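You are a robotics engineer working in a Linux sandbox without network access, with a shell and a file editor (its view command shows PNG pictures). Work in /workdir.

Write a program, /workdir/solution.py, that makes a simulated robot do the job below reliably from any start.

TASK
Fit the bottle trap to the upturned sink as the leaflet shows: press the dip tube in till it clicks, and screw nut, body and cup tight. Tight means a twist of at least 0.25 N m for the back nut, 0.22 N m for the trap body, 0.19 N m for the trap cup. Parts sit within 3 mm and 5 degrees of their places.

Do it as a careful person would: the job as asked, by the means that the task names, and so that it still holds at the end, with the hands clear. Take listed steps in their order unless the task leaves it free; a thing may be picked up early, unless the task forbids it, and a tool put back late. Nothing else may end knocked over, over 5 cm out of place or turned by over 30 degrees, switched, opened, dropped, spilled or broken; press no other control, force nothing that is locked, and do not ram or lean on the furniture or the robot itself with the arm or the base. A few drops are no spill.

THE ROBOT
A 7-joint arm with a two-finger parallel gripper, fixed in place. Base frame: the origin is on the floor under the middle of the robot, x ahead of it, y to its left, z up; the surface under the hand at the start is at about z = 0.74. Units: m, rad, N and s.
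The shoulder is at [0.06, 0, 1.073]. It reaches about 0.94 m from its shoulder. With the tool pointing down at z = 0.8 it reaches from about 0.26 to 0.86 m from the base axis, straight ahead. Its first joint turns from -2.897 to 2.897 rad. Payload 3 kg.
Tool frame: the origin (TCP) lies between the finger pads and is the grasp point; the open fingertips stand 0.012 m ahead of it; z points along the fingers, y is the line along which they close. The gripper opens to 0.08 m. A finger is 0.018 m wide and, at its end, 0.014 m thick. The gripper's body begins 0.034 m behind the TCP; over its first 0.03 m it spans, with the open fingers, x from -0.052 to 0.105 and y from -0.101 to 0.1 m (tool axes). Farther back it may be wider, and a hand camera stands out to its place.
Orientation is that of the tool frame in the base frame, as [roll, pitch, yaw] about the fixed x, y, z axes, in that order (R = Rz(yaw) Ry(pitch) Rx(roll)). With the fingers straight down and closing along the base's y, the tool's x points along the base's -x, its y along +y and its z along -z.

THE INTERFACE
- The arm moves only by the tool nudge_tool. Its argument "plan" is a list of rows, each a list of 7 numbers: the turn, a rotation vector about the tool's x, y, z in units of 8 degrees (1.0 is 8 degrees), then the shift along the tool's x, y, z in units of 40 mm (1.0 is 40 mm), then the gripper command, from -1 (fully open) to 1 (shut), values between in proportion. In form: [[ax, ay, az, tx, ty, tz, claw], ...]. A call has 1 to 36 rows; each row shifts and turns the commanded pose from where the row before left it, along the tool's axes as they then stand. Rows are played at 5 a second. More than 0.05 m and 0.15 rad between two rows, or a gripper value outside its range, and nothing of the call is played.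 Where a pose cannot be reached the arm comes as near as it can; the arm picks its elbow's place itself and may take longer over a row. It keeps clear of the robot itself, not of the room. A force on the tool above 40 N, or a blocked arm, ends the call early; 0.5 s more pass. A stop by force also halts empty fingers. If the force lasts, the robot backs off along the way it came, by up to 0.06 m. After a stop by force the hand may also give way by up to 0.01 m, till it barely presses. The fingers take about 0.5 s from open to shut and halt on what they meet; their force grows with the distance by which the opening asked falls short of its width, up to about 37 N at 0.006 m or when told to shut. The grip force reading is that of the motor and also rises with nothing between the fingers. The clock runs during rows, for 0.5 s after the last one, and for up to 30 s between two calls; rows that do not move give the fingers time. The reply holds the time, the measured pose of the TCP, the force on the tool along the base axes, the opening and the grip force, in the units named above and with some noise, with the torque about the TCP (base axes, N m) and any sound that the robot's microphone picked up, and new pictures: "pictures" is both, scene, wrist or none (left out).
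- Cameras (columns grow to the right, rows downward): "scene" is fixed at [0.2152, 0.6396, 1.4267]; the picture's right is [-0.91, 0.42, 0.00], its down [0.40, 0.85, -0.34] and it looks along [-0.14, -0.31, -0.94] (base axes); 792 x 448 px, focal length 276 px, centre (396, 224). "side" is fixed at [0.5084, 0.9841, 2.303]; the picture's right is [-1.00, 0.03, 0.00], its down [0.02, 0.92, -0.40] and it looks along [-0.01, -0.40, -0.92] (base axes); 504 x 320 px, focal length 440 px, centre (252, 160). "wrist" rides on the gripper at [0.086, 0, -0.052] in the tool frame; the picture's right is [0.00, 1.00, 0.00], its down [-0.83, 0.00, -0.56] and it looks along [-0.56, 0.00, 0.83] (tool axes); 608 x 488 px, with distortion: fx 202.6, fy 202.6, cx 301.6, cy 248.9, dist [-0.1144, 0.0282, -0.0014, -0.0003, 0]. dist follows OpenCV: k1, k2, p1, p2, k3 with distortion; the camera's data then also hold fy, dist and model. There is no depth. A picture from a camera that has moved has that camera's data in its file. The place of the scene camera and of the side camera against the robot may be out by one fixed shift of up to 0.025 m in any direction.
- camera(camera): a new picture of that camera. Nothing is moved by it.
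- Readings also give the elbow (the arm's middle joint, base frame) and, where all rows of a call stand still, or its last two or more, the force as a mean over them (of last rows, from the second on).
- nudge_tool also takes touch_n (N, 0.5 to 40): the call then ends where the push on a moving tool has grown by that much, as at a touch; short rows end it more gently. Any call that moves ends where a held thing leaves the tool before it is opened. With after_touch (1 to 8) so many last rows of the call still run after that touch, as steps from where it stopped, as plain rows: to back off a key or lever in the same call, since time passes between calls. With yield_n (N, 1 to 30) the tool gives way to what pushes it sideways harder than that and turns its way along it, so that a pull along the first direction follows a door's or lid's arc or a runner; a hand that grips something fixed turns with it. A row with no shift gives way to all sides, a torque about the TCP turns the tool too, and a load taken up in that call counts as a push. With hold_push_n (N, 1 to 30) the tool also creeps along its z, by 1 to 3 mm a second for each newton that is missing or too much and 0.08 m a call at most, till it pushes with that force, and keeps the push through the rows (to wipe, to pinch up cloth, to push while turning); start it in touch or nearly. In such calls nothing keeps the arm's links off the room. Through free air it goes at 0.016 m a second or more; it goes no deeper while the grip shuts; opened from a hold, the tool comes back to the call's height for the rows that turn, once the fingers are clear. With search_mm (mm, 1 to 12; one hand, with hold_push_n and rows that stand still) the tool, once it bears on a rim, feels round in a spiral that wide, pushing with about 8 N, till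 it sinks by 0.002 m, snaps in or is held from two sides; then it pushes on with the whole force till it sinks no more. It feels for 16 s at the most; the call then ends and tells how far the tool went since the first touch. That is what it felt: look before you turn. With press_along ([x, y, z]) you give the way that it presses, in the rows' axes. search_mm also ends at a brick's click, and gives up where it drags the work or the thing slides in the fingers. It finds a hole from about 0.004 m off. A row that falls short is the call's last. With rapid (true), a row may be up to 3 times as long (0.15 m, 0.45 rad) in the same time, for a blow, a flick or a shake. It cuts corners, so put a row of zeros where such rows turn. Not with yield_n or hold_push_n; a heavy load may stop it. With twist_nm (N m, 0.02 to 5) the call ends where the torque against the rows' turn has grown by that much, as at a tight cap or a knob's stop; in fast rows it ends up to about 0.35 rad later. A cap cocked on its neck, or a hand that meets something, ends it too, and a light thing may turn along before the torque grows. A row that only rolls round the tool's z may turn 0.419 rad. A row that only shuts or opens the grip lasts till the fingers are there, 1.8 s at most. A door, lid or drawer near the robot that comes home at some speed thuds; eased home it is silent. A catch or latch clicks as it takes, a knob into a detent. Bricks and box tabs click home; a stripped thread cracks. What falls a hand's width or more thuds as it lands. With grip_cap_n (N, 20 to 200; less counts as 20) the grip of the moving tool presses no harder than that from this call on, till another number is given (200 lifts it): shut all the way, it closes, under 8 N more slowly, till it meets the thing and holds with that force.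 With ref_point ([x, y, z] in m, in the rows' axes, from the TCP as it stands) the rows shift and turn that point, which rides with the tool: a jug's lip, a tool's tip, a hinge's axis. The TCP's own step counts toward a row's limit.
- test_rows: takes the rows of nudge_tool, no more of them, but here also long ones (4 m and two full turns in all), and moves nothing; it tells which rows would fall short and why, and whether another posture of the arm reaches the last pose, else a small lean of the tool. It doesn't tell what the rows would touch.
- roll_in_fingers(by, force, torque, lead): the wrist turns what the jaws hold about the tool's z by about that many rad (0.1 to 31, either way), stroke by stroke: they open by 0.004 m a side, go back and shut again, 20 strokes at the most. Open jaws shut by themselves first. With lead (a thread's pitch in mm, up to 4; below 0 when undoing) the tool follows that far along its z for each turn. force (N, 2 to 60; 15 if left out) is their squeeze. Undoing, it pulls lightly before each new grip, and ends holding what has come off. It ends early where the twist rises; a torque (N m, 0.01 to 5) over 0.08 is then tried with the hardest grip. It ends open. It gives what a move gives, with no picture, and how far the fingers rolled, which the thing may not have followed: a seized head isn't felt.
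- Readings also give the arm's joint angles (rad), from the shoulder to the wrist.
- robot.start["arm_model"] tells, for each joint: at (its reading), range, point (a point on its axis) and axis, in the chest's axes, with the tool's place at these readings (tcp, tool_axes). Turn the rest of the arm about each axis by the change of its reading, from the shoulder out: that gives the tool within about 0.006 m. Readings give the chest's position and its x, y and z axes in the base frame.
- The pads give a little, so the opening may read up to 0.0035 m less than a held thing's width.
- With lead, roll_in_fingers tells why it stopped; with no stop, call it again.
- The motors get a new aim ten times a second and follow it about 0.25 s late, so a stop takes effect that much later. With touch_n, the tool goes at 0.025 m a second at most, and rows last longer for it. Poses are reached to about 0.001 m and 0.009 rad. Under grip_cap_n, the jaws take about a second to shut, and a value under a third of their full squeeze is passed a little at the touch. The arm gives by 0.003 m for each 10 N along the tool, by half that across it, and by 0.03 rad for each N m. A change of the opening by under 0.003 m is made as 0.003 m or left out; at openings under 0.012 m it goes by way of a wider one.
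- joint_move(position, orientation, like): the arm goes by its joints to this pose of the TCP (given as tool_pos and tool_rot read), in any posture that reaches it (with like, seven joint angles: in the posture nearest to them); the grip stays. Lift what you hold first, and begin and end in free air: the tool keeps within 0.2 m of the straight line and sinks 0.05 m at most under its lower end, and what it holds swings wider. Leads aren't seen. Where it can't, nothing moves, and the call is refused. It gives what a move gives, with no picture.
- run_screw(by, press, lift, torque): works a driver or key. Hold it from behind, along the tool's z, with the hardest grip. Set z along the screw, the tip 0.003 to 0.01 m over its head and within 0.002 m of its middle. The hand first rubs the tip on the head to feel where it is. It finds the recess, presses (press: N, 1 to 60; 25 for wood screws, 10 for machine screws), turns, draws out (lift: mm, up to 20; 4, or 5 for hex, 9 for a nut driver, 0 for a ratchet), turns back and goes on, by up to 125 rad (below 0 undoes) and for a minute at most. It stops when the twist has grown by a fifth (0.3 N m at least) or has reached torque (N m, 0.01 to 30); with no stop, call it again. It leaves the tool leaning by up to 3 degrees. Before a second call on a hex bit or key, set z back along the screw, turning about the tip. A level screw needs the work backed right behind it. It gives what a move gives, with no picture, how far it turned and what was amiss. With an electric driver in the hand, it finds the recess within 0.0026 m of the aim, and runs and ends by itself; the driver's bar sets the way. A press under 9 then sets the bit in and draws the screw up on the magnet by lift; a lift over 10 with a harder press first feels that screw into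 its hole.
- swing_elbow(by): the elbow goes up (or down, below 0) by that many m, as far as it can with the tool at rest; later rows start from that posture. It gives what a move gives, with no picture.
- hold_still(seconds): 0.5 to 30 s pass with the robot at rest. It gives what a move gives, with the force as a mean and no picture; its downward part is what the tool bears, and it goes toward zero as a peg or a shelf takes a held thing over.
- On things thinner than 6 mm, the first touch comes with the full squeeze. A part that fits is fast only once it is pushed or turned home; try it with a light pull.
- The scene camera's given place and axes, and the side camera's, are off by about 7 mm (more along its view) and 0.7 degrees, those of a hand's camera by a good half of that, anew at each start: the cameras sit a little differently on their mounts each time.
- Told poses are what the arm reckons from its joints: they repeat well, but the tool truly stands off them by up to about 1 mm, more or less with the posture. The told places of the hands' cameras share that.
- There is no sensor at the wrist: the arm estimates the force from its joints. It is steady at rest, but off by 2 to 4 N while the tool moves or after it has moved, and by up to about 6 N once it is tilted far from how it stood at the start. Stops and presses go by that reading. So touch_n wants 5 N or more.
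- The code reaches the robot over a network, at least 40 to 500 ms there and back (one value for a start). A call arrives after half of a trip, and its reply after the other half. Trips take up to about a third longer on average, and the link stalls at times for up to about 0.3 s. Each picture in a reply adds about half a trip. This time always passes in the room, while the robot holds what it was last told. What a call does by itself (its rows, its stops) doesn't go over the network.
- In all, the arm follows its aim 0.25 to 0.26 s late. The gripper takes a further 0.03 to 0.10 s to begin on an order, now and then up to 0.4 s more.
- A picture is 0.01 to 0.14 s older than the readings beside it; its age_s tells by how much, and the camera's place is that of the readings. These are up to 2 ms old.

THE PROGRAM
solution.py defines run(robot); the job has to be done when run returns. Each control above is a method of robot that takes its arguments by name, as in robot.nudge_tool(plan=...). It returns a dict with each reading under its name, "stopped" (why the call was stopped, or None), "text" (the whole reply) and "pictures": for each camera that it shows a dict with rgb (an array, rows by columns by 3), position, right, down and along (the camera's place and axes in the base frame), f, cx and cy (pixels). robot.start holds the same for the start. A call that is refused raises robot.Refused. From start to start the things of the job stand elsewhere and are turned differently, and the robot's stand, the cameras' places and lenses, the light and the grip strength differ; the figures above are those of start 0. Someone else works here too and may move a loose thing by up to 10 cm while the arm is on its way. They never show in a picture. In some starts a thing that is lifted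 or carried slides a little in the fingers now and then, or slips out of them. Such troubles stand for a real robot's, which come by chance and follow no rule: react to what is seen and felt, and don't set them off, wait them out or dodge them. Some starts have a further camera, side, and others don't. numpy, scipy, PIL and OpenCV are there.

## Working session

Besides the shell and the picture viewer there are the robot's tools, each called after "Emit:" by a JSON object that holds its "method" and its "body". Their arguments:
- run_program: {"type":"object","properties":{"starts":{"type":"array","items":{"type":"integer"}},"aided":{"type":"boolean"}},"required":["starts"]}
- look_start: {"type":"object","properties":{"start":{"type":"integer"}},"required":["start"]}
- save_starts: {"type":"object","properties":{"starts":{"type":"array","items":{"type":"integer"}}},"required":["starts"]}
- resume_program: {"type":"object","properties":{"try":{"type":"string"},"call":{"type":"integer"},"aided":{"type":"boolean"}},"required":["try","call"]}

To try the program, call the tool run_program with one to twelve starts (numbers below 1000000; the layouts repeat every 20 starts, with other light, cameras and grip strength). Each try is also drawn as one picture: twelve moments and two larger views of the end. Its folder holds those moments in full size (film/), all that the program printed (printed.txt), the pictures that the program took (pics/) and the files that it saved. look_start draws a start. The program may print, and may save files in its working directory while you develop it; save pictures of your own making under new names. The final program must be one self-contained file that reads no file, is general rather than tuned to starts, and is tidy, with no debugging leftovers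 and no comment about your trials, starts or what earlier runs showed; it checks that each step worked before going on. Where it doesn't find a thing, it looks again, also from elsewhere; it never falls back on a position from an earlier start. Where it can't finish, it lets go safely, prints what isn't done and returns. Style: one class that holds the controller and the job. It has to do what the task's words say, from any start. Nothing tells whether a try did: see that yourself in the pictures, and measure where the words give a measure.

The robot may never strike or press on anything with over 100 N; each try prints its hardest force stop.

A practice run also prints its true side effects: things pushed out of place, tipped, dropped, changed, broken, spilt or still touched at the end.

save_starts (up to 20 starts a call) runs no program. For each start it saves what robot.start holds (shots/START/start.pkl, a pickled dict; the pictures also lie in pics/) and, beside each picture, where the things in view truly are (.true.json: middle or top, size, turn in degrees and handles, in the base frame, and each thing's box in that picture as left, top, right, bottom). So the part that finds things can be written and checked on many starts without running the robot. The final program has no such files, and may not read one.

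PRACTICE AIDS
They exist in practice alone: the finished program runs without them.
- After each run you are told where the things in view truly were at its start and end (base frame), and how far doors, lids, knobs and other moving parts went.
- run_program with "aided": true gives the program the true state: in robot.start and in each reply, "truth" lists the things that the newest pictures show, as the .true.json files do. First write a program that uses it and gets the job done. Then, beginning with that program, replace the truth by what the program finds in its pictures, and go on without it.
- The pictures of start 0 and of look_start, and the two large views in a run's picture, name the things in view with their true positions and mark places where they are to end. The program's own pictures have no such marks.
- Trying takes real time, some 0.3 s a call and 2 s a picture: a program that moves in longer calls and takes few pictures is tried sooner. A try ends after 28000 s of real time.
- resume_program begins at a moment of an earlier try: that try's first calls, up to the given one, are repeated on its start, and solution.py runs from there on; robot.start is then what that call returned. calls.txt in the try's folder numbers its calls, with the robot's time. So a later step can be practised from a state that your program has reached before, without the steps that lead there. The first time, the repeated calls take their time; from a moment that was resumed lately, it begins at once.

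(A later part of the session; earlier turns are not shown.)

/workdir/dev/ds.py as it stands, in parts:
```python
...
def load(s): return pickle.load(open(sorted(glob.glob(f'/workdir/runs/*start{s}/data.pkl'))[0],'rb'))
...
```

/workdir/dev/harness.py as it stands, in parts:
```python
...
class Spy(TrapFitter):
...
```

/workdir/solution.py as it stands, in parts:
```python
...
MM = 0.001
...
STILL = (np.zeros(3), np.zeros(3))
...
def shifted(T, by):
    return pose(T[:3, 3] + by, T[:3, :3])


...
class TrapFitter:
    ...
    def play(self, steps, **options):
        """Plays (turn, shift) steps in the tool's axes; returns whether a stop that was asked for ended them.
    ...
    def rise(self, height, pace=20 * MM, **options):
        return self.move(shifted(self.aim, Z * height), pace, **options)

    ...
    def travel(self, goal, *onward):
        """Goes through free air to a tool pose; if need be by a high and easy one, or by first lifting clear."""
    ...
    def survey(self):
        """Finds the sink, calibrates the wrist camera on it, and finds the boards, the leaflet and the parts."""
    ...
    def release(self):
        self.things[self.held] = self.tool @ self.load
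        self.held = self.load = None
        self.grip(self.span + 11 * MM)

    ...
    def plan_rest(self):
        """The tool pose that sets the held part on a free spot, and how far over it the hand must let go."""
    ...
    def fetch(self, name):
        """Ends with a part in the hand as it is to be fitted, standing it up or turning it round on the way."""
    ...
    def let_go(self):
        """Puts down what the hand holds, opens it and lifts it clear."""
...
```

```bash
cd /workdir; grep -H 'plan_rest = ' runs/*/log.txt | grep -v ',0\] ' | grep -v RAISED | sed 's/runs\///; s/\/log.txt:/ /' | awk '{$1=$1};1' | cut -c1-120 | tail -70; cat runs/066_start125/printed.txt; ls runs/066_start125 | grep -v -E '^[mov][0-9]'; grep -l -i 'dropped' runs/*/*.txt | head
```

```text
029_start13 [57 91s] < plan_rest = [223.6 377.4 772.9] (0s)
029_start13 [77 128s] < plan_rest = [225.5 387.2 783. ] (0s)
029_start13 [101 168s] < plan_rest = [226. 386.8 764.5] (0s)
034_start13 [160 322s] < plan_rest = [146.1 479.8 781. ] (0s)
034_start13 [277 498s] < plan_rest = [318.8 500.6 768.6] (0s)
037_start13 [204 393s] < plan_rest = [717.8 -73.3 851.6] (0s)
037_start13 [302 593s] < plan_rest = [693.5 98.1 769.9] (0s)
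037_start13 [326 634s] < plan_rest = [692.9 96.9 772.9] (0s)
037_start13 [386 756s] < plan_rest = [337.8 462.1 772. ] (0s)
037_start13 [447 884s] < plan_rest = [337.4 462. 771.4] (0s)
037_start13 [508 1010s] < plan_rest = [337.4 463.2 771.9] (0s)
037_start13 [569 1139s] < plan_rest = [337.6 461.7 771.6] (0s)
037_start13 [630 1267s] < plan_rest = [337.3 462.8 772. ] (0s)
037_start13 [691 1397s] < plan_rest = [337.7 462. 770.7] (0s)
037_start13 [752 1528s] < plan_rest = [337.2 462.3 771.6] (0s)
037_start13 [813 1656s] < plan_rest = [337.4 462.9 772.8] (0s)
037_start13 [874 1783s] < plan_rest = [337.5 462.5 772.1] (0s)
038_start1 [47 115s] < plan_rest = [583. 180.6 771. ] (0s)
038_start3 [54 129s] < plan_rest = [686.8 156.7 771. ] (0s)
038_start5 [48 100s] < plan_rest = [723.2 50.5 770.5] (0s)
038_start7 [47 107s] < plan_rest = [594.7 150.3 768.4] (0s)
038_start8 [45 108s] < plan_rest = [628.8 134.8 773.1] (0s)
038_start9 [48 110s] < plan_rest = [641.8 92.2 771.3] (0s)
040_start2 [207 413s] < plan_rest = [632.2 130.1 783.2] (0s)
040_start2 [231 457s] < plan_rest = [612.2 109.6 851.2] (0s)
040_start2 [349 693s] < plan_rest = [616.7 282.5 770.7] (0s)
040_start4 [230 508s] < plan_rest = [506.3 111. 851.2] (0s)
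040_start4 [328 739s] < plan_rest = [547.7 282.6 773.1] (0s)
040_start4 [332 747s] < plan_rest = [547.8 282.1 773.4] (0s)
045_start24 [138 376s] < plan_rest = [[208.2 618.8 804.2],0.020] (0s)
046_start33 [229 458s] < plan_rest = [[651.8 88. 839.9],0.045] (1s)
046_start33 [258 514s] < plan_rest = [[652. 87.1 838.6],0.045] (0s)
046_start34 [82 194s] < plan_rest = [[ 375.3 -443.3 789.9],0.012] (0s)
046_start34 [598 1256s] < plan_rest = [[ 511.8 -481.2 836.6],0.045] (0s)
046_start38 [194 432s] < plan_rest = [[652.3 87. 807.6],0.030] (0s)
046_start39 [122 268s] < plan_rest = [[676.9 19.6 836.6],0.045] (0s)
049_start38 [234 537s] < plan_rest = [[ 99.7 546.6 783.3],0.003] (0s)
049_start38 [256 588s] < plan_rest = [[ 82.5 564.3 783.4],0.003] (0s)
049_start38 [282 643s] < plan_rest = [[ 47.6 600.4 783.3],0.004] (0s)
050_start1 [95 216s] < plan_rest = [[147.7 584.1 805.2],0.027] (0s)
050_start16 [85 176s] < plan_rest = [[254. 516.9 783.4],0.004] (0s)
050_start16 [148 286s] < plan_rest = [[254.1 514.2 783.7],0.009] (0s)
050_start3 [157 346s] < plan_rest = [[222.7 528.9 783.4],0.008] (0s)
050_start3 [228 502s] < plan_rest = [[222.4 532.1 783.4],0.006] (0s)
056_start81 [145 273s] < plan_rest = [[276.5 594.8 805.2],0.022] (0s)
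057_start10 [383 769s] < plan_rest = [[721.4 180.5 805.2],0.003] (0s)
057_start14 [92 183s] < plan_rest = [[ 429.8 -481. 805.2],0.027] (0s)
057_start14 [145 276s] < plan_rest = [[ 425.8 -479.8 805.2],0.030] (0s)
057_start14 [610 1197s] < plan_rest = [[ 509.3 -381.7 805.4],0.004] (1s)
057_start16 [140 268s] < plan_rest = [[255.1 498.3 783.3],0.007] (1s)
057_start16 [157 306s] < plan_rest = [[238.5 522.6 783.3],0.005] (0s)
057_start19 [212 405s] < plan_rest = [[182.1 489.1 783.3],0.002] (0s)
057_start8 [140 278s] < plan_rest = [[196.7 522.6 805.8],0.038] (1s)
066_start125 [152 291s] < plan_rest = [[299.4 572.9 805.2],0.025] (0s)
066_start125 [254 497s] < plan_rest = [[300.2 573.4 805.2],0.022] (0s)
seal: fitted
washer: fitted
nut: the held thing left the tool; the commanded pose is now the measured one
nut: the held thing left the tool; the commanded pose is now the measured one
nut: the fingers missed the nut
nut: the held thing left the tool; the commanded pose is now the measured one
nut: fitted
gasket: fitted
body: fitted
tube: fitted
cup: fitted
calls 591 pics 134 clock 1203.5 real 1389
calls.txt
film
film.png
log.txt
pics
printed.txt
s_body_394.pkl
s_cup_529.pkl
s_gasket_348.pkl
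s_nut_83.pkl
s_seal_28.pkl
s_tube_484.pkl
s_washer_54.pkl
solution.py
```

```bash
cd /workdir; sed -n '272,320p;473,499p' runs/066_start125/log.txt | cut -c1-250
```

```text
[142 273s]      > pick nut plan(cost 8.5 slant 140 h -3 op 70 skew 0)
[143 277s]        . nudge 1  p [260.7 650.7 895. ] e [-0.1  0.2  0.4] F [-1.4 -0.4 -2. ] tz -0.18 op 69.8 q 1.32 0.57 -0.04 1.74 -0.07 0.77 0.86   
[144 279s]        . joint 0  p [285.4 634.6 826.3] e [ 0.1 -0.8  0.1] F [-2.8 -0.5  1.7] tz -0.24 op 69.8 q 0.93 0.67 0.28 1.87 1.09 0.47 1.15   
[145 280s]        . joint 0  p [285.3 635.8 796.5] e [-0.   0.4  0.3] F [-2.5 -0.9  0.1] tz -0.34 op 69.8 q 0.99 0.73 0.21 1.83 1.18 0.48 1.07   
[146 281s]        . nudge 1 {'pictures': 'wrist'} p [285.4 635.3 796.1] e [ 0.1 -0.1 -0.1] F [-2.6 -0.4  0.6] tz -0.33 op 69.8 q 0.99 0.73 0.21 1.83 1.18 0.48 1.07   
[147 284s]        . nudge 11 {'touch_n': 8} p [274.2 653.4 771.5] e [-0.1  0.3 -0.2] F [-1.5  0.7 -0.7] tz -0.32 op 69.8 q 1.02 0.82 0.22 1.75 1.18 0.45 1.07   
[148 285s]        . nudge 4 {'touch_n': 8} p [272.8 655.8 768.4] e [-0.1  0.5 -0.2] F [-0.6  0.5 -1. ] tz -0.24 op 69.8 q 1.02 0.83 0.22 1.74 1.18 0.45 1.07   
[149 287s]        . nudge 1  p [272.9 655.7 768.4] e [ 0.   0.4 -0.2] F [-0.4  0.5 -1. ] tz -0.25 op 55.0 q 1.02 0.83 0.22 1.74 1.18 0.45 1.07   
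[150 288s]        . nudge 6  p [273.2 655.4 809.3] e [0.3 0.1 0.7] F [-2.8 -1.  -1.6] tz -0.40 op 55.0 q 1.03 0.73 0.21 1.79 1.14 0.47 1.14   
[151 289s]        . nudge 1 {'pictures': 'wrist'} p [273.1 655.4 809. ] e [0.2 0.1 0.4] F [-2.8 -1.  -1.6] tz -0.40 op 55.0 q 1.03 0.74 0.21 1.79 1.14 0.47 1.14   
[151 289s]        < check_load view = None nut at [273.  655.6 799.3] tilt 179.8 load [-1.5  0.   2.2] axis [-64.3  -0.1  76.6] (0s)
[152 291s]        . nudge 3  p [258.1 618.5 808.1] e [ 0.6  0.1 -0.5] F [-2.2  0.5 -1.6] tz -0.35 op 55.0 q 0.98 0.66 0.26 1.94 1.24 0.44 1.03   
[152 291s]      < pick = None  (11s)
[152 291s]      > put_down
[152 291s]        < plan_rest = [[299.4 572.9 805.2],0.025]  (0s)
[153 292s]        . nudge 1  p [257.4 618.  837.3] e [-0.7 -0.5 -0.7] F [-1.5 -1.4 -0.9] tz -0.31 op 55.0 q 0.99 0.59 0.25 1.97 1.20 0.46 1.09   
[154 299s]        . joint 0  p [299.4 572.6 838.2] e [-0.  -0.3  0.1] F [-1.7  3.2 -3.2] tz 0.33 op 55.0 q 0.92 0.99 0.23 1.17 0.17 1.67 -2.65   
[155 300s]        . joint 0  p [299.6 572.5 835.3] e [ 0.2 -0.4  0.1] F [-2.   3.5 -0.3] tz 0.37 op 55.0 q 0.92 0.99 0.23 1.17 0.17 1.67 -2.65   
[156 300s]        . nudge 1 {'pictures': 'wrist'} p [299.6 572.5 835.6] e [ 0.2 -0.4  0.4] F [-1.9  3.5 -0.2] tz 0.37 op 55.0 q 0.92 0.99 0.23 1.17 0.17 1.67 -2.65   
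[156 300s]        < check_load view = None nut at [291.7 567.4 834.1] tilt 96.1 load [-1.2 -0.   2.2] axis [-64.3  -0.1  76.6] (0s)
[157 302s]        . nudge 1  p [299.7 572.7 830. ] e [ 0.5 -0.1 -0.4] F [-2.2  1.8 -0.2] tz 0.29 op 55.0 q 0.92 1.00 0.23 1.17 0.17 1.66 -2.65   
[158 303s]        . nudge 7 {'touch_n': 7} p [298.5 572.9 810. ] e [-0.7  0.1 -0.4] F [-1.7  0.2  0.8] tz 0.32 op 55.0 q 0.92 1.04 0.23 1.16 0.16 1.64 -2.66   
[159 304s]        . nudge 1  p [299.  572.4 810.9] e [-0.2 -0.3 -0.4] F [-1.9  0.7 -0.8] tz 0.26 op 55.0 q 0.92 1.04 0.23 1.16 0.16 1.64 -2.66   
[160 305s]        . nudge 1  p [299.  572.4 810.9] e [-0.2 -0.3 -0.4] F [-1.8  0.8 -0.1] tz 0.28 op 65.0 q 0.92 1.04 0.23 1.16 0.16 1.64 -2.66   
[161 307s]        . nudge 5  p [320.3 585.9 837.5] e [ 0.1 -0.4  0.3] F [-2.8 -0.7 -2.1] tz 0.05 op 65.0 q 0.92 1.10 0.23 0.96 0.15 1.77 -2.64   
[161 307s]      < put_down = None  (14s)
[161 307s]      > locate nut
[161 307s]        > look_closely nut [291.1 567.3 779.2]
[162 310s]          . joint 0  p [292.9 555.2 914.1] e [0.1 0.2 0.1] F [-0.3  0.  -2.2] tz -0.18 op 65.0 q 1.19 0.33 -0.02 2.08 0.10 0.65 -0.71   
[163 311s]          . nudge 1 {'pictures': 'wrist'} p [292.6 554.8 913.9] e [-0.2 -0.2 -0.1] F [-0.3  0.5 -2.4] tz -0.18 op 65.0 q 1.19 0.33 -0.02 2.08 0.10 0.65 -0.71   
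[164 314s]          . joint 0  p [278.8 563.5 913.5] e [-0.5 -0.  -0.5] F [-1.8 -0.2 -0.4] tz -0.18 op 65.0 q 1.29 0.34 -0.08 2.06 -0.07 0.67 0.88   
[165 315s]          . nudge 1 {'pictures': 'wrist'} p [279.  563.5 913.5] e [-0.3 -0.  -0.5] F [-1.6 -0.1 -0.4] tz -0.19 op 65.0 q 1.29 0.34 -0.08 2.06 -0.07 0.67 0.88   
[165 315s]          < match nut = [0.160,[292.9 570.6 781.4]]  (2s)
[165 315s]        < look_closely = [0.160,[292.9 570.6 781.4]]  (7s)
[166 318s]        . joint 0  p [253.7 553.1 978.8] e [-0.3  0.   0.2] F [-3.1  1.5 -1.4] tz -0.12 op 65.0 q 1.27 0.21 -0.04 2.04 0.01 0.89 0.84   
[167 319s]        . nudge 1 {'pictures': 'wrist'} p [253.8 553.1 978.5] e [-0.2  0.  -0.1] F [-2.8  1.8 -1.2] tz -0.09 op 65.0 q 1.27 0.22 -0.04 2.04 0.01 0.89 0.83   
[168 322s]        . joint 0  p [298.9 528.1 978.3] e [ 0.1 -0.2 -0.3] F [-3.7  2.7  0.5] tz -0.14 op 65.0 q 1.06 0.20 0.09 2.06 -0.02 0.88 -0.63   
[169 323s]        . nudge 1 {'pictures': 'wrist'} p [298.8 528.2 978.5] e [-0.  -0.1 -0.1] F [-3.8  2.7  0.5] tz -0.13 op 65.0 q 1.06 0.20 0.09 2.06 -0.02 0.88 -0.63   
[169 323s]        < match nut = [0.820,[331.1 601.8 755.9]]  (2s)
[169 323s]        > look_closely nut [332.  602.3 762.8]
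[170 326s]          . joint 0  p [333.3 590.4 898. ] e [-0.1  0.4  0.4] F [-2.7  0.3 -0.8] tz -0.14 op 65.0 q 1.07 0.48 0.06 1.89 0.04 0.70 -0.68   
[171 327s]          . nudge 1 {'pictures': 'wrist'} p [333.3 590.2 898. ] e [-0.1  0.2  0.4] F [-2.6  0.7 -0.7] tz -0.13 op 65.0 q 1.07 0.48 0.06 1.89 0.04 0.69 -0.68   
[172 330s]          . joint 0  p [320.  598.4 897.8] e [-0.1 -0.5  0.2] F [-3.2  0.7 -2.1] tz -0.18 op 65.0 q 1.22 0.49 -0.05 1.87 -0.07 0.72 0.86   
[173 331s]          . nudge 1 {'pictures': 'wrist'} p [320.  598.4 897.7] e [-0.1 -0.5  0.1] F [-3.1  0.7 -2.1] tz -0.17 op 65.0 q 1.22 0.49 -0.05 1.87 -0.07 0.72 0.86   
[173 331s]          < match nut = [0.824,[330.7 601.8 756.6]]  (2s)
[173 331s]        < look_closely = [0.824,[330.7 601.8 756.6]]  (7s)
[173 331s]      < locate = None nut at [331.7 602.2 763.5] tilt 8.8 (21s)
[173 331s]      < plan_grasp nut = plan(cost 0.0 slant 0 h 18 op 67 skew 0)  (0s)
[173 331s]      > pick nut plan(cost 0.0 slant 0 h 18 op 67 skew 0)
[254 497s]      > put_down
[254 497s]        < plan_rest = [[300.2 573.4 805.2],0.022]  (0s)
[255 498s]        . nudge 1  p [319.5 595.1 838. ] e [-0.1 -0.6 -0.1] F [-2.2 -0.5 -3.9] tz -0.23 op 55.0 q 1.37 0.60 -0.14 1.93 -1.12 0.62 -1.05   
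[256 500s]        . joint 0  p [369.  564.1 815.7] e [ 0.   0.1 -0.2] F [-2.6  0.  -3.7] tz -0.03 op 55.0 q 1.14 0.79 0.04 1.54 -0.46 1.16 -1.85   
[257 502s]        . joint 0  p [300.5 573.2 838.4] e [ 0.3 -0.2  0.3] F [-2.  -1.3 -2.6] tz -0.10 op 55.0 q 0.93 0.99 0.20 1.17 0.19 1.67 -2.66   
[258 503s]        . joint 0  p [300.2 573.1 834.5] e [-0.  -0.3 -0.7] F [-2.2  0.9 -0.6] tz 0.13 op 55.0 q 0.93 1.00 0.20 1.15 0.19 1.68 -2.66   
[259 503s]        . nudge 1 {'pictures': 'wrist'} p [300.4 573.5 835. ] e [ 0.2  0.1 -0.2] F [-2.1  0.5 -0.9] tz 0.10 op 55.0 q 0.93 1.00 0.20 1.15 0.19 1.68 -2.66   
[259 503s]        < check_load view = None nut at [291.9 568.  833.3] tilt 95.9 load [-1.6  0.   2.9] axis [-64.3  -0.5  76.6] (0s)
[260 505s]        . nudge 1  p [299.7 572.4 830.1] e [-0.2 -0.7 -0.5] F [-2.4  0.3 -1.4] tz 0.15 op 55.0 q 0.93 1.00 0.20 1.16 0.19 1.67 -2.66   
[261 507s]        . nudge 7 {'touch_n': 7} p [299.7 572.9 810.7] e [-0.2 -0.2  0.1] F [-2.5  0.9 -1.3] tz 0.01 op 55.0 q 0.94 1.04 0.20 1.15 0.18 1.65 -2.67   
[262 507s]        . nudge 1  p [299.7 572.9 811.8] e [-0.1 -0.2  0.2] F [-2.3  0.1 -1.9] tz -0.08 op 55.0 q 0.93 1.04 0.20 1.15 0.18 1.65 -2.67   
[263 508s]        . nudge 1  p [299.8 572.8 811.7] e [-0.  -0.3  0.1] F [-2.  -0.8 -2.2] tz -0.15 op 65.0 q 0.93 1.04 0.20 1.15 0.19 1.65 -2.67   
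[264 510s]        . nudge 5  p [320.8 586.8 837.8] e [-0.1  0.1  0.4] F [-3.7 -1.9 -2.6] tz -0.29 op 65.0 q 0.93 1.11 0.21 0.95 0.18 1.78 -2.65   
[264 510s]      < put_down = None  (11s)
[264 510s]      > locate nut
[264 510s]        > look_closely nut [291.2 567.4 781.9]
[265 513s]          . joint 0  p [292.3 554.8 916.4] e [-0.6 -0.4 -0.2] F [-2.5  0.5 -2.9] tz -0.13 op 65.0 q 1.17 0.33 -0.00 2.08 0.10 0.65 -0.70   
[266 514s]          . nudge 1 {'pictures': 'wrist'} p [292.6 555.  916.6] e [-0.3 -0.2 -0. ] F [-2.7  1.4 -2.8] tz -0.15 op 65.0 q 1.17 0.33 -0.00 2.08 0.10 0.65 -0.70   
[267 517s]          . joint 0  p [279.2 563.7 916.6] e [-0.2  0.  -0. ] F [-0.5  0.3 -2.5] tz -0.08 op 65.0 q 1.29 0.34 -0.08 2.06 -0.07 0.67 0.88   
[268 518s]          . nudge 1 {'pictures': 'wrist'} p [279.2 563.7 916.6] e [-0.2  0.  -0. ] F [-0.5  0.2 -2.4] tz -0.09 op 65.0 q 1.29 0.34 -0.08 2.06 -0.07 0.67 0.87   
[268 518s]          < match nut = [0.603,[320.1 590.5 761.8]]  (4s)
[269 522s]          . joint 0  p [315.4 579.2 903.8] e [-0.3  0.1  0.3] F [-3.6 -1.  -0.6] tz -0.09 op 65.0 q 1.09 0.42 0.07 1.98 -0.03 0.65 -0.10   
[270 523s]          . nudge 1 {'pictures': 'wrist'} p [315.4 579.2 903.8] e [-0.3  0.1  0.3] F [-3.5 -1.  -0.6] tz -0.08 op 65.0 q 1.09 0.42 0.07 1.98 -0.03 0.65 -0.10   
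[270 523s]        < look_closely = [0.641,[322.  591.3 759.5]]  (12s)
[270 523s]      < locate = None nut at [322.  591.4 767. ] tilt 0.0 (12s)
[270 523s]      < plan_grasp nut = plan(cost 0.0 slant 0 h 18 op 67 skew 0)  (0s)
[270 523s]      > pick nut plan(cost 0.0 slant 0 h 18 op 67 skew 0)
```

```bash
cd /workdir; ls -t dev | head -40 | tr '\n' ' '; echo; tail -60 runs/064_*3/solution.py 2>/dev/null | head -80; ls -d runs/064* runs/057* | tr '\n' ' '
```

```text
tb5.py e1.py src_w15a tb4.py t.png tb3.py tb2.py tb1.py tubeprobe.py src_w14b e_outlet.py t_outlet2.py t_outlet.py src_w14a m100.png t_noway2.py m93b.png t_solve.py t_noway.py final_058.py m94.png m93.png e_chaos2.py a.png tq.py src_w13d t62.py src_w13c t61.py src_w13b src_w13a t60.py patch_cases.pkl t59.py t58.py t57.py harness.py c1.txt c2.txt t55.py 
spy('survey', a_survey); spy('locate', a_loose); spy('seen_on_stack', a_stack); spy('check_load', a_load, True)
spy('track_stack', lambda f, v: f.err('sink') + ' axis %s' % (f.axis() * 1000), True)
for m in ('plan_grasp', 'lower', 'chamfer', 'match', 'plan_rest'): spy(m, None, True)
def restore(robot, path):
    f = Spy.__new__(Spy); vars(f).update(pickle.load(open(path, 'rb'))); f.robot, f.reading, f.shapes = robot, robot.start, build_shapes()
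    f.depth = 0; f.aim = f.tool; f.troubles = (RuntimeError, ValueError, LookupError, robot.Refused); vars(f).setdefault('tried', []); vars(f).setdefault('fast', set()); vars(f).setdefault('knocks', 0); vars(f).setdefault('dead_ends', [])
    if 'overview' in vars(f):
        keep = f.things; f.things = {k: T for k, T in keep.items() if k not in PARTS}; f.spot_table(f.overview); f.things = keep; del f.overview
    return f
def run(robot):
    t0 = time.time()
    if RESUME:
        f = restore(robot, RESUME); f.survey = lambda: None; inner = f.install
        f.install = lambda name: None if name in f.done else inner(name)
    else:
        f = Spy(robot)
    try: f.run()
    except Done: pass
    print('calls', f.ncall, 'pics', f.npic, 'clock', f.reading['clock'], 'real %.0f' % (time.time() - t0))

def refetch(f, name):
    for attempt in range(6):
        try:
            f.fetch(name); return True
        except LookupError as e:
            print('   ', repr(e), f.ncall); return False
        except (RuntimeError, ValueError, f.robot.Refused) as e:
            print('   ', name, 'trouble:', str(e)[:70], f.ncall); f.let_go()
    return False
def lay(f, sign, rng):
    spot = next(s for s in f.free_spots() if 0.5 < np.linalg.norm(s[:2]) < 0.68)
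    T = f.resting('body', turn(Z * (bearing(spot) + (sign < 0) * np.pi)), spot)
    f.plan_rest = lambda: (T @ np.linalg.inv(f.load), 0)
    try: f.put_down()
    finally: del f.plan_rest
    f.locate('body')
    f.grasps = lambda *a: [g for g in TrapFitter.grasps(f, *a) if sign * g[1][0, 2] > 0.6 and abs(g[1][1, 2]) < 0.04]
    try: plan = f.plan_grasp('body', 'righting')
    finally: del f.grasps
    if not plan: raise RuntimeError('no plan for laying')
    f.pick('body', plan)
    R = turn(Z * rng.uniform(0, 6.28)) @ turn(sign * np.pi / 2 * Y)
    f.rest_turn = lambda *a: (R, 0)
    try: f.put_down()
    finally: del f.rest_turn
    print('   laid', 'on outlet' if sign > 0 else 'on back', f.things['body'][:3, 2] * 100, f.ncall)
    spot = f.centre('body') + rng.uniform(-0.08, 0.08, 3) * (X + Y)
    f.things['body'] = f.resting('body', np.eye(3), spot)
def run(robot):
    t0 = time.time(); f = Spy(robot); rng = np.random.default_rng(abs(int(robot.start['tool_pos'][0] * 1e4)))
    f.survey()
    for sign in (1, -1, 1, 0):
        n0 = f.ncall; ok = refetch(f, 'body')
        print('calls', n0, '-', f.ncall, 'OK' if ok else 'FAILED', f.err('body') if ok else '')
        if not ok: break
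        try:
            if not sign or time.time() - t0 > 1500: f.put_down(); break
            lay(f, sign, rng)
        except (RuntimeError, robot.Refused) as e: print('    lay:', str(e)[:60]); f.let_go()
    print('calls', f.ncall, 'real %.0f' % (time.time() - t0))
runs/057_start1 runs/057_start10 runs/057_start14 runs/057_start16 runs/057_start19 runs/057_start2 runs/057_start6 runs/057_start8 runs/064_start0 runs/064_start1 runs/064_start13 runs/064_start15 runs/064_start4 runs/064_start7 
```

```bash
cd /workdir; cat dev/e_chaos2.py; head -30 dev/ed.py; grep -n -E 'locate = None (nut|gasket)|plan_rest|> pick (nut|gasket)' runs/057_start{14,8,16}/log.txt runs/050_start{1,16,3}/log.txt runs/056_start81/log.txt | sed 's/runs\///; s/\/log.txt//' | awk '{$1=$1};1' | cut -c1-130 | head -120
```

```text
def refetch(f, name):
    for attempt in range(6):
        try:
            f.fetch(name); return True
        except LookupError as e:
            print('   ', repr(e), f.ncall); return False
        except (RuntimeError, ValueError, f.robot.Refused) as e:
            print('   ', name, 'trouble:', str(e)[:70], f.ncall); f.let_go()
    return False
def throw(f, name, rng):
    goal = pose(f.axis(HEIGHTS[name][0] + 30), f.fitting_turn(name)) @ np.linalg.inv(f.load)
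    start = f.tool; frac = rng.uniform(0.25, 0.95)
    p = start[:3, 3] + (goal - start)[:3, 3] * frac; p[2] = max(goal[2, 3], start[2, 3]) + 0.01
    R = start[:3, :3] @ turn(turn_of(start[:3, :3].T @ goal[:3, :3]) * frac)
    way = unit((goal - start)[:3, 3] * (X + Y))
    try: f.travel(pose(p - 0.06 * way, R))
    except RuntimeError as e:
        if 'left the tool' in str(e): raise
        f.travel(shifted(goal, -0.12 * way + 0.01 * Z))
    shut = float(np.clip(1 - f.opening / 0.04, -1, 1)); step = (f.aim[:3, :3].T @ way * rng.uniform(0.4, 0.8)).tolist()
    f.call('nudge_tool', shifted(f.aim, 0 * way), plan=[[0, 0, 0, *step, shut]] + [[0, 0, 0, *step, -1]] * 3)
    f.aim = f.tool; f.opening = 0.08
def run(robot):
    t0 = time.time(); f = Spy(robot); rng = np.random.default_rng(int(robot.start['tool_pos'][0] * 1e4) + SEED)
    f.survey()
    for name in ['gasket'] + rng.permutation(CHAOS)[:NPARTS].tolist():
        for k in range(4):
            f.save(name); n0 = f.ncall
            ok = refetch(f, name); t = f.truth.get(NAMES[name], {})
            print(name, k, 'calls', n0, '-', f.ncall, 'OK' if ok else 'FAILED', f.err(name) if ok else '')
            if not ok: break
            try:
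                if k < 3 and time.time() - t0 < 1500: throw(f, name, rng)
                else: f.put_down(); break
            except (RuntimeError, robot.Refused) as e: print('    throw:', str(e)[:60])
            f.let_go()
        if time.time() - t0 > 1400: break
    print('calls', f.ncall, 'real %.0f' % (time.time() - t0))
SEED = 11; NPARTS = 2; CHAOS = ['nut', 'seal', 'washer', 'cup', 'body', 'tube']
def sub(path,a,b,cnt=1):
    path='/workdir/'+path
    s=open(path).read(); assert a in s,(path,a); open(path,'w').write(s.replace(a,b,cnt))
def swap(path,start,end,new):
    path='/workdir/'+path
    s=open(path).read(); a=s.index(start); b=s.index(end,a+1) if end else len(s); open(path,'w').write(s[:a]+new+s[b:])
057_start14:63:[32 67s] < locate = None gasket at [416.8 217.7 757.5] tilt 0.0 err [ 0.8 -0.3 0.5] true tilt 0 (10s)
057_start14:65:[32 67s] > pick gasket plan(cost 1.1 slant 0 h 16 op 56 skew 0)
057_start14:105:[57 112s] < locate = None gasket at [433.7 76.8 757.5] tilt 0.0 err [ 0.7 -0.2 0.5] true tilt 0 (17s)
057_start14:107:[57 112s] > pick gasket plan(cost 2.6 slant 30 h 19 op 56 skew 0)
057_start14:147:[82 161s] < locate = None gasket at [441.1 49.3 745.5] tilt 180.0 err [ 8.1 -27.7 -51.5] true tilt 1 (22s)
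057_start14:151:[82 161s] > pick gasket plan(cost 8.4 slant 140 h -6 op 56 skew 0)
057_start14:165:[92 183s] < plan_rest = [[ 429.8 -481. 805.2],0.027] (0s)
057_start14:186:[106 207s] < locate = None gasket at [ 418. -477.6 757.5] tilt 0.0 err [-0. -0.6 0.5] true tilt 0 (6s)
057_start14:188:[106 207s] > pick gasket plan(cost 0.9 slant 0 h 16 op 56 skew 0)
057_start14:235:[135 257s] < locate = None gasket at [ 403.7 -298.2 745.5] tilt 180.0 err [-0.3 -0.2 0.5] true tilt 180 (17s)
057_start14:239:[135 257s] > pick gasket plan(cost 8.4 slant 140 h -6 op 49 skew 0)
057_start14:253:[145 276s] < plan_rest = [[ 425.8 -479.8 805.2],0.030] (0s)
057_start14:275:[159 299s] < locate = None gasket at [ 413.4 -476.2 757.5] tilt 0.0 err [ 0.4 -0.2 0.5] true tilt 0 (7s)
057_start14:277:[159 299s] > pick gasket plan(cost 0.9 slant 0 h 16 op 56 skew 0)
057_start14:291:[168 315s] < plan_rest = [[ 436.5 -483.6 769.5],0] (0s)
057_start14:328:[189 351s] < plan_rest = [[ 446.2 -399.3 780.1],0] (0s)
057_start14:364:[211 392s] < plan_rest = [[ 462.4 -396. 851.3],0] (1s)
057_start14:537:[311 582s] < plan_rest = [[ 461.4 -395.4 852.1],0] (0s)
057_start14:633:[355 695s] < plan_rest = [[ 466. -394.5 851.2],0] (1s)
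057_start14:718:[406 797s] < plan_rest = [[ 452.1 -371.1 851.8],0] (0s)
057_start14:757:[430 839s] < plan_rest = [[ 446.6 -378.7 850. ],0] (0s)
057_start14:865:[480 959s] < plan_rest = [[ 523.2 -496.2 788.3],0] (0s)
057_start14:906:[505 1003s] < plan_rest = [[ 535.8 -482.1 801.7],0] (0s)
057_start14:1003:[560 1109s] < plan_rest = [[ 526.1 -492.9 787.2],0] (0s)
057_start14:1042:[585 1152s] < plan_rest = [[ 527.4 -491.4 786. ],0] (0s)
057_start14:1082:[610 1197s] < plan_rest = [[ 509.3 -381.7 805.4],0.004] (1s)
057_start8:60:[32 71s] < locate = None gasket at [183.2 512.2 757.5] tilt 0.0 err [0.2 0.2 0.5] true tilt 0 (9s)
057_start8:62:[32 71s] > pick gasket plan(cost 1.1 slant 0 h 16 op 56 skew 0)
057_start8:93:[49 105s] < locate = None gasket at [128.2 560.6 757.5] tilt 0.0 err [0.2 0.6 0.5] true tilt 0 (16s)
057_start8:95:[49 105s] > pick gasket plan(cost 1.1 slant 0 h 16 op 56 skew 0)
057_start8:142:[78 161s] < locate = None gasket at [346.2 452.2 745.5] tilt 0.0 err [0.2 0.2 0.5] true tilt 0 (22s)
057_start8:144:[78 161s] > pick gasket plan(cost 4.8 slant 10 h 17 op 56 skew 0)
057_start8:184:[103 207s] < locate = None gasket at [305.8 506.2 760.5] tilt 24.5 err [-0.2 3.2 -5.5] true tilt 153 (18s)
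057_start8:186:[103 207s] > pick gasket plan(cost 3.8 slant 0 h 16 op 56 skew 0)
057_start8:229:[130 258s] < locate = None gasket at [314.9 512.2 767.3] tilt 144.6 err [-0.1 0.2 -0.7] true tilt 144 (18s)
057_start8:233:[130 258s] > pick gasket plan(cost 1.1 slant 110 h -5 op 56 skew 0)
057_start8:247:[140 278s] < plan_rest = [[196.7 522.6 805.8],0.038] (1s)
057_start8:266:[151 301s] < locate = None gasket at [185.7 509.2 757.5] tilt 0.0 err [-0.3 0.2 0.5] true tilt 0 (7s)
057_start8:268:[151 301s] > pick gasket plan(cost 1.0 slant 0 h 16 op 56 skew 0)
057_start8:282:[160 319s] < plan_rest = [[197. 519.2 768. ],0] (0s)
057_start8:460:[263 524s] < plan_rest = [[246.7 463.1 769.5],0] (0s)
057_start8:505:[289 573s] < plan_rest = [[604.6 67. 769.7],0] (0s)
057_start8:595:[342 698s] < plan_rest = [[560. 101.9 773.1],0] (0s)
057_start8:695:[399 806s] < plan_rest = [[648.7 117.1 772.5],0] (0s)
057_start8:799:[459 926s] < plan_rest = [[573.1 85.2 770. ],0] (0s)
057_start16:58:[32 68s] < locate = None gasket at [246.9 542.5 757.5] tilt 0.0 err [-0.1 0.5 0.5] true tilt 0 (8s)
057_start16:60:[32 68s] > pick gasket plan(cost 1.1 slant 0 h 16 op 56 skew 0)
057_start16:102:[59 116s] < locate = None gasket at [309.7 492.7 757.5] tilt 0.0 err [ 0.7 -0.3 0.5] true tilt 0 (20s)
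057_start16:104:[59 116s] > pick gasket plan(cost 1.0 slant 0 h 16 op 56 skew 0)
057_start16:135:[76 147s] < locate = None gasket at [265.9 522.1 757.5] tilt 0.0 err [-0.1 0.1 0.5] true tilt 0 (23s)
057_start16:137:[76 147s] > pick gasket plan(cost 1.1 slant 0 h 16 op 56 skew 0)
057_start16:177:[101 193s] < locate = None gasket at [386. 424.8 745.5] tilt 0.0 err [ 0. -0.2 0.5] true tilt 0 (16s)
057_start16:179:[101 193s] > pick gasket plan(cost 4.4 slant 30 h 19 op 56 skew 0)
057_start16:226:[130 245s] < locate = None gasket at [297.6 492.9 757.5] tilt 180.0 err [ 0.6 -0.1 0.5] true tilt 180 (19s)
057_start16:230:[130 245s] > pick gasket plan(cost 5.5 slant 130 h -5 op 56 skew 0)
057_start16:244:[140 268s] < plan_rest = [[255.1 498.3 783.3],0.007] (1s)
057_start16:262:[148 282s] < locate = None gasket at [196.2 539.7 757.5] tilt 180.0 err [ 0.2 -0.3 0.5] true tilt 180 (6s)
057_start16:266:[148 282s] > pick gasket plan(cost 4.9 slant 130 h -5 op 56 skew 0)
057_start16:279:[157 306s] < plan_rest = [[238.5 522.6 783.3],0.005] (0s)
057_start16:299:[170 329s] < locate = None gasket at [240.3 508.7 757.5] tilt 0.0 err [ 0.3 -0.3 0.5] true tilt 0 (7s)
057_start16:301:[170 329s] > pick gasket plan(cost 1.1 slant 0 h 16 op 56 skew 0)
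057_start16:315:[179 346s] < plan_rest = [[254.2 509.7 768.4],0] (0s)
057_start16:559:[297 629s] < plan_rest = [[749.1 -5.8 787.1],0] (0s)
057_start16:599:[322 671s] < plan_rest = [[768.8 -12.1 781.3],0] (0s)
057_start16:636:[345 708s] < plan_rest = [[770.2 -6. 798.4],0] (0s)
057_start16:1140:[573 1282s] < plan_rest = [[304. 453.4 763.1],0] (1s)
050_start1:67:[32 92s] < locate = None gasket at [120.5 592.2 757.5] tilt 0.0 err [0.5 0.2 0.5] true tilt 0 (19s)
050_start1:69:[32 92s] > pick gasket plan(cost 1.1 slant 0 h 16 op 56 skew 0)
050_start1:110:[58 143s] < locate = None gasket at [193.9 565.2 757.5] tilt 0.0 err [-0.1 0.2 0.5] true tilt 0 (21s)
050_start1:112:[58 143s] > pick gasket plan(cost 1.1 slant 0 h 16 op 56 skew 0)
050_start1:153:[84 193s] < locate = None gasket at [285.1 504.7 745.5] tilt 180.0 err [ 0.1 -0.3 0.5] true tilt 180 (21s)
050_start1:157:[84 193s] > pick gasket plan(cost 8.7 slant 140 h -6 op 49 skew 0)
050_start1:172:[95 216s] < plan_rest = [[147.7 584.1 805.2],0.027] (0s)
050_start1:192:[108 240s] < locate = None gasket at [155.5 592.2 757.5] tilt 0.0 err [0.5 0.2 0.5] true tilt 0 (7s)
050_start1:194:[108 240s] > pick gasket plan(cost 1.1 slant 0 h 16 op 56 skew 0)
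050_start1:242:[138 298s] < locate = None gasket at [291.4 470. 748.3] tilt 11.5 err [ 0.4 -0. 0.3] true tilt 12 (21s)
050_start1:244:[138 298s] > pick gasket plan(cost 4.3 slant 30 h 19 op 56 skew 0)
050_start1:259:[148 318s] < plan_rest = [[143. 579.5 771.4],0] (0s)
050_start1:445:[256 529s] < plan_rest = [[194.7 524.9 762.3],0] (1s)
050_start16:58:[32 68s] < locate = None gasket at [246.8 542.3 757.5] tilt 0.0 err [-0.2 0.3 0.5] true tilt 0 (13s)
050_start16:60:[32 68s] > pick gasket plan(cost 1.1 slant 0 h 16 op 56 skew 0)
050_start16:89:[50 102s] < locate = None gasket at [393.6 408.6 747.8] tilt 172.7 err [ 0.6 -0.4 -0.2] true tilt 172 (7s)
050_start16:94:[50 102s] > pick gasket plan(cost 3.0 slant 150 h -6 op 56 skew 0)
050_start16:109:[61 130s] < plan_rest = [[250.6 510.1 769.3],0] (0s)
050_start16:130:[75 152s] < locate = None gasket at [254.1 509.8 757.5] tilt 180.0 err [ 0.1 -0.2 0.5] true tilt 180 (7s)
050_start16:134:[75 152s] > pick gasket plan(cost 5.4 slant 130 h -5 op 56 skew 0)
050_start16:150:[85 176s] < plan_rest = [[254. 516.9 783.4],0.004] (0s)
050_start16:174:[100 201s] < locate = None gasket at [254.8 505.8 757.5] tilt 0.0 err [-0.2 -0.2 0.5] true tilt 0 (9s)
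050_start16:176:[100 201s] > pick gasket plan(cost 1.1 slant 0 h 16 op 56 skew 0)
050_start16:204:[117 230s] < locate = None gasket at [262.6 501.8 757.5] tilt 0.0 err [ 0.6 -0.2 0.5] true tilt 0 (6s)
050_start16:206:[117 230s] > pick gasket plan(cost 1.0 slant 0 h 16 op 56 skew 0)
050_start16:237:[137 267s] < locate = None gasket at [319.6 463.7 759. ] tilt 175.5 err [4.6 0.7 2. ] true tilt 0 (9s)
050_start16:241:[137 267s] > pick gasket plan(cost 5.2 slant 130 h -5 op 49 skew 0)
050_start16:256:[148 286s] < plan_rest = [[254.1 514.2 783.7],0.009] (0s)
050_start16:290:[171 326s] < locate = None gasket at [250.1 548.6 757.5] tilt 0.0 err [0.1 0.6 0.5] true tilt 0 (26s)
050_start16:292:[171 326s] > pick gasket plan(cost 1.0 slant 0 h 16 op 56 skew 0)
050_start16:307:[181 345s] < plan_rest = [[254.2 510. 768.7],0] (0s)
050_start3:78:[32 96s] < locate = None gasket at [188.6 577.7 757.5] tilt 0.0 err [-0.4 0.7 0.5] true tilt 0 (19s)
050_start3:80:[32 96s] > pick gasket plan(cost 1.1 slant 0 h 16 op 56 skew 0)
050_start3:121:[58 149s] < locate = None gasket at [389.3 449.7 745.5] tilt 0.0 err [0.3 0.7 0.5] true tilt 0 (24s)
050_start3:123:[58 149s] > pick gasket plan(cost 4.7 slant 10 h 17 op 56 skew 0)
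050_start3:173:[90 212s] < locate = None gasket at [396.1 505.5 754.6] tilt 150.1 err [ 0.1 0.5 -0.4] true tilt 149 (21s)
050_start3:177:[90 212s] > pick gasket plan(cost 2.2 slant 120 h -5 op 56 skew 0)
050_start3:192:[101 235s] < plan_rest = [[217.2 529.4 775.1],0] (0s)
050_start3:214:[116 262s] < locate = None gasket at [217.1 516.5 757.5] tilt 0.0 err [0.1 0.5 0.5] true tilt 0 (8s)
050_start3:216:[116 262s] > pick gasket plan(cost 1.1 slant 0 h 16 op 56 skew 0)
050_start3:264:[146 323s] < locate = None gasket at [368.7 468.7 751.8] tilt 160.9 err [-0.3 0.7 -0.2] true tilt 161 (20s)
050_start3:268:[146 323s] > pick gasket plan(cost 4.6 slant 130 h -5 op 49 skew 0)
050_start3:283:[157 346s] < plan_rest = [[222.7 528.9 783.4],0.008] (0s)
050_start3:305:[172 377s] < locate = None gasket at [207.7 564.9 757.5] tilt 180.0 err [-0.3 0.9 0.5] true tilt 180 (10s)
050_start3:309:[172 377s] > pick gasket plan(cost 5.3 slant 130 h -5 op 56 skew 0)
050_start3:341:[190 418s] < locate = None gasket at [232.9 484.7 757.5] tilt 180.0 err [-0.1 0.7 0.5] true tilt 180 (24s)
050_start3:345:[190 418s] > pick gasket plan(cost 4.9 slant 130 h -5 op 56 skew 0)
050_start3:359:[200 443s] < plan_rest = [[221.7 534.3 777.9],0] (0s)
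050_start3:383:[217 478s] < locate = None gasket at [217.7 567.3 757.5] tilt 180.0 err [-0.3 0.3 0.5] true tilt 180 (11s)
050_start3:387:[217 478s] > pick gasket plan(cost 5.4 slant 130 h -5 op 56 skew 0)
050_start3:402:[228 502s] < plan_rest = [[222.4 532.1 783.4],0.006] (0s)
050_start3:422:[241 528s] < locate = None gasket at [224.3 520.8 758.2] tilt 2.8 err [0.3 0.8 1.2] true tilt 0 (9s)
050_start3:424:[241 528s] > pick gasket plan(cost 0.4 slant 0 h 16 op 56 skew 0)
050_start3:439:[251 547s] < plan_rest = [[221.3 539.2 770.9],0] (0s)
```

```bash
cd /workdir; cp solution.py dev/sol_066.py; cat > dev/e_drop.py <<'E'

def refetch(f, name):
    for attempt in range(6):
        try:
            f.fetch(name); return True
        except LookupError as e:
            print('   ', repr(e), f.ncall); return False
        except (RuntimeError, ValueError, f.robot.Refused) as e:
            print('   ', name, 'trouble:', str(e)[:70], f.ncall); f.let_go()
    return False
def run(robot):
    t0 = time.time(); f = Spy(robot); f.survey()
    k = int(os.getcwd().split('start')[-1]) % 3 if 'start' in os.getcwd() else int(abs(robot.start['tool_pos'][0]) * 1e4) % 3
    for name, h in zip(('nut', 'gasket', 'washer', 'cup'), ((22, 32, 45, 65), (65, 45, 27, 36), (45, 55, 15, 28))[k]):
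        if not refetch(f, name): continue
        try:
            goal, _ = f.plan_rest(); f.travel(shifted(goal, (h + 10) * MM * Z)); f.rise(-10 * MM); f.release(); f.play([STILL] * 4)
            f.things[name] = shifted(f.things[name], -h * MM * Z); f.rise(0.04); print(name, 'released from', h, f.sounds); f.sounds = ''
        except RuntimeError as e: print(name, e); f.let_go()
    f.rise(0.1)
E
cat src/*.py dev/harness.py dev/e_drop.py > solution.py; python - <<'E'
import pickle
for s in range(20): print(s,int(abs(pickle.load(open(f'/workdir/shots/{s}/start.pkl','rb'))['tool_pos'][0])*1e4)%3,end='; ')
E
```

```text
0 1; 1 0; 2 1; 3 2; 4 0; 5 0; 6 0; 7 0; 8 2; 9 0; 10 0; 11 2; 12 2; 13 1; 14 0; 15 1; 16 2; 17 2; 18 1; 19 1; 
```

Emit:
{"method": "run_program", "body": {"starts": [0,1,8], "aided": true}}

```text
start 0: the program ran to its end; ended at 211 s after 105 calls; force stops 0; side effects: none; picture: runs/067_start0/film.png
truly, at the start (base frame, m): upturned steel sink middle [0.502, 0.364, 0.807], turned 26.0 degrees; rubber seal middle [0.338, 0.563, 0.762], turned -45.0 degrees; plastic washer middle [0.26, 0.641, 0.762], turned -45.0 degrees; stepped gasket middle [0.224, 0.548, 0.757], turned 44.0 degrees; back nut middle [0.408, 0.692, 0.756], turned -62.0 degrees; trap body middle [0.739, 0.215, 0.777], turned 6.0 degrees; dip tube middle [0.897, 0.195, 0.761], turned -46.0 degrees; trap cup middle [0.812, 0.074, 0.778], turned 148.0 degrees; parts board middle [0.288, 0.591, 0.75], turned -45.0 degrees
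truly, at the end (base frame, m): upturned steel sink middle [0.502, 0.364, 0.807], turned 26.0 degrees; rubber seal middle [0.338, 0.563, 0.762], turned -45.0 degrees; plastic washer middle [0.271, 0.573, 0.754], turned 66.0 degrees; stepped gasket middle [0.218, 0.556, 0.757], turned 83.0 degrees; back nut middle [0.288, 0.486, 0.759], turned 179.0 degrees; trap body middle [0.739, 0.215, 0.777], turned 6.0 degrees; dip tube middle [0.897, 0.195, 0.761], turned -46.0 degrees; trap cup middle [0.712, 0.047, 0.778], turned 157.0 degrees; parts board middle [0.742, 0.12, 0.761], turned -41.0 degrees
nut released from 22 
gasket released from 32 
washer released from 45 
cup released from 65

start 1: the program ran to its end; ended at 263 s after 122 calls; force stops 0; side effects: none; picture: runs/067_start1/film.png
truly, at the start (base frame, m): upturned steel sink middle [0.382, 0.369, 0.807], turned 142.0 degrees; rubber seal middle [0.246, 0.601, 0.762], turned -46.0 degrees; plastic washer middle [0.17, 0.681, 0.762], turned -46.0 degrees; stepped gasket middle [0.12, 0.592, 0.757], turned -108.0 degrees; back nut middle [0.168, 0.794, 0.756], turned 81.0 degrees; trap body middle [0.844, 0.218, 0.771], turned 3.0 degrees; dip tube middle [0.575, 0.177, 0.765], turned 63.0 degrees; trap cup middle [0.695, 0.176, 0.778], turned 64.0 degrees; parts board middle [0.632, 0.189, 0.761], turned -44.0 degrees
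truly, at the end (base frame, m): upturned steel sink middle [0.382, 0.369, 0.807], turned 142.0 degrees; rubber seal middle [0.246, 0.601, 0.762], turned -46.0 degrees; plastic washer middle [0.161, 0.596, 0.754], turned -39.0 degrees; stepped gasket middle [0.091, 0.634, 0.757], turned -79.0 degrees; back nut middle [0.195, 0.525, 0.759], turned 40.0 degrees; trap body middle [0.844, 0.218, 0.771], turned 3.0 degrees; dip tube middle [0.578, 0.181, 0.764], turned 64.0 degrees; trap cup middle [0.611, 0.271, 0.778], turned 147.0 degrees; parts board middle [0.632, 0.189, 0.761], turned -44.0 degrees; leaflet middle [0.622, 0.621, 0.873], turned -43.0 degrees
nut released from 65 
    gasket trouble: the gasket is not where it was 54
gasket released from 45 
washer released from 27 
cup released from 36

start 8: the program ran to its end; ended at 279 s after 137 calls; force stops 0; side effects: none; picture: runs/067_start8/film.png
truly, at the start (base frame, m): upturned steel sink middle [0.473, 0.375, 0.807], turned -44.0 degrees; rubber seal middle [0.3, 0.54, 0.762], turned -47.0 degrees; plastic washer middle [0.226, 0.621, 0.762], turned -47.0 degrees; stepped gasket middle [0.183, 0.512, 0.757], turned 4.0 degrees; back nut middle [0.376, 0.654, 0.758], turned 138.0 degrees; trap body middle [0.643, 0.257, 0.771], turned 77.0 degrees; dip tube middle [0.636, 0.115, 0.765], turned 91.0 degrees; trap cup middle [0.75, 0.106, 0.778], turned 148.0 degrees; parts board middle [0.252, 0.57, 0.75], turned -47.0 degrees
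truly, at the end (base frame, m): upturned steel sink middle [0.473, 0.375, 0.807], turned -44.0 degrees; rubber seal middle [0.3, 0.54, 0.762], turned -47.0 degrees; plastic washer middle [0.307, 0.621, 0.754], turned -44.0 degrees; stepped gasket middle [0.18, 0.538, 0.757], turned 10.0 degrees; back nut middle [0.248, 0.464, 0.759], turned 62.0 degrees; trap body middle [0.643, 0.257, 0.771], turned 77.0 degrees; dip tube middle [0.636, 0.119, 0.764], turned 89.0 degrees; trap cup middle [0.694, 0.017, 0.778], turned 173.0 degrees; parts board middle [0.704, 0.11, 0.761], turned -45.0 degrees
    nut trouble: the nut is not where it was 35
    nut trouble: the fingers met something beside the nut 54
nut released from 45 
gasket released from 55 
washer released from 15 
cup released from 28
```

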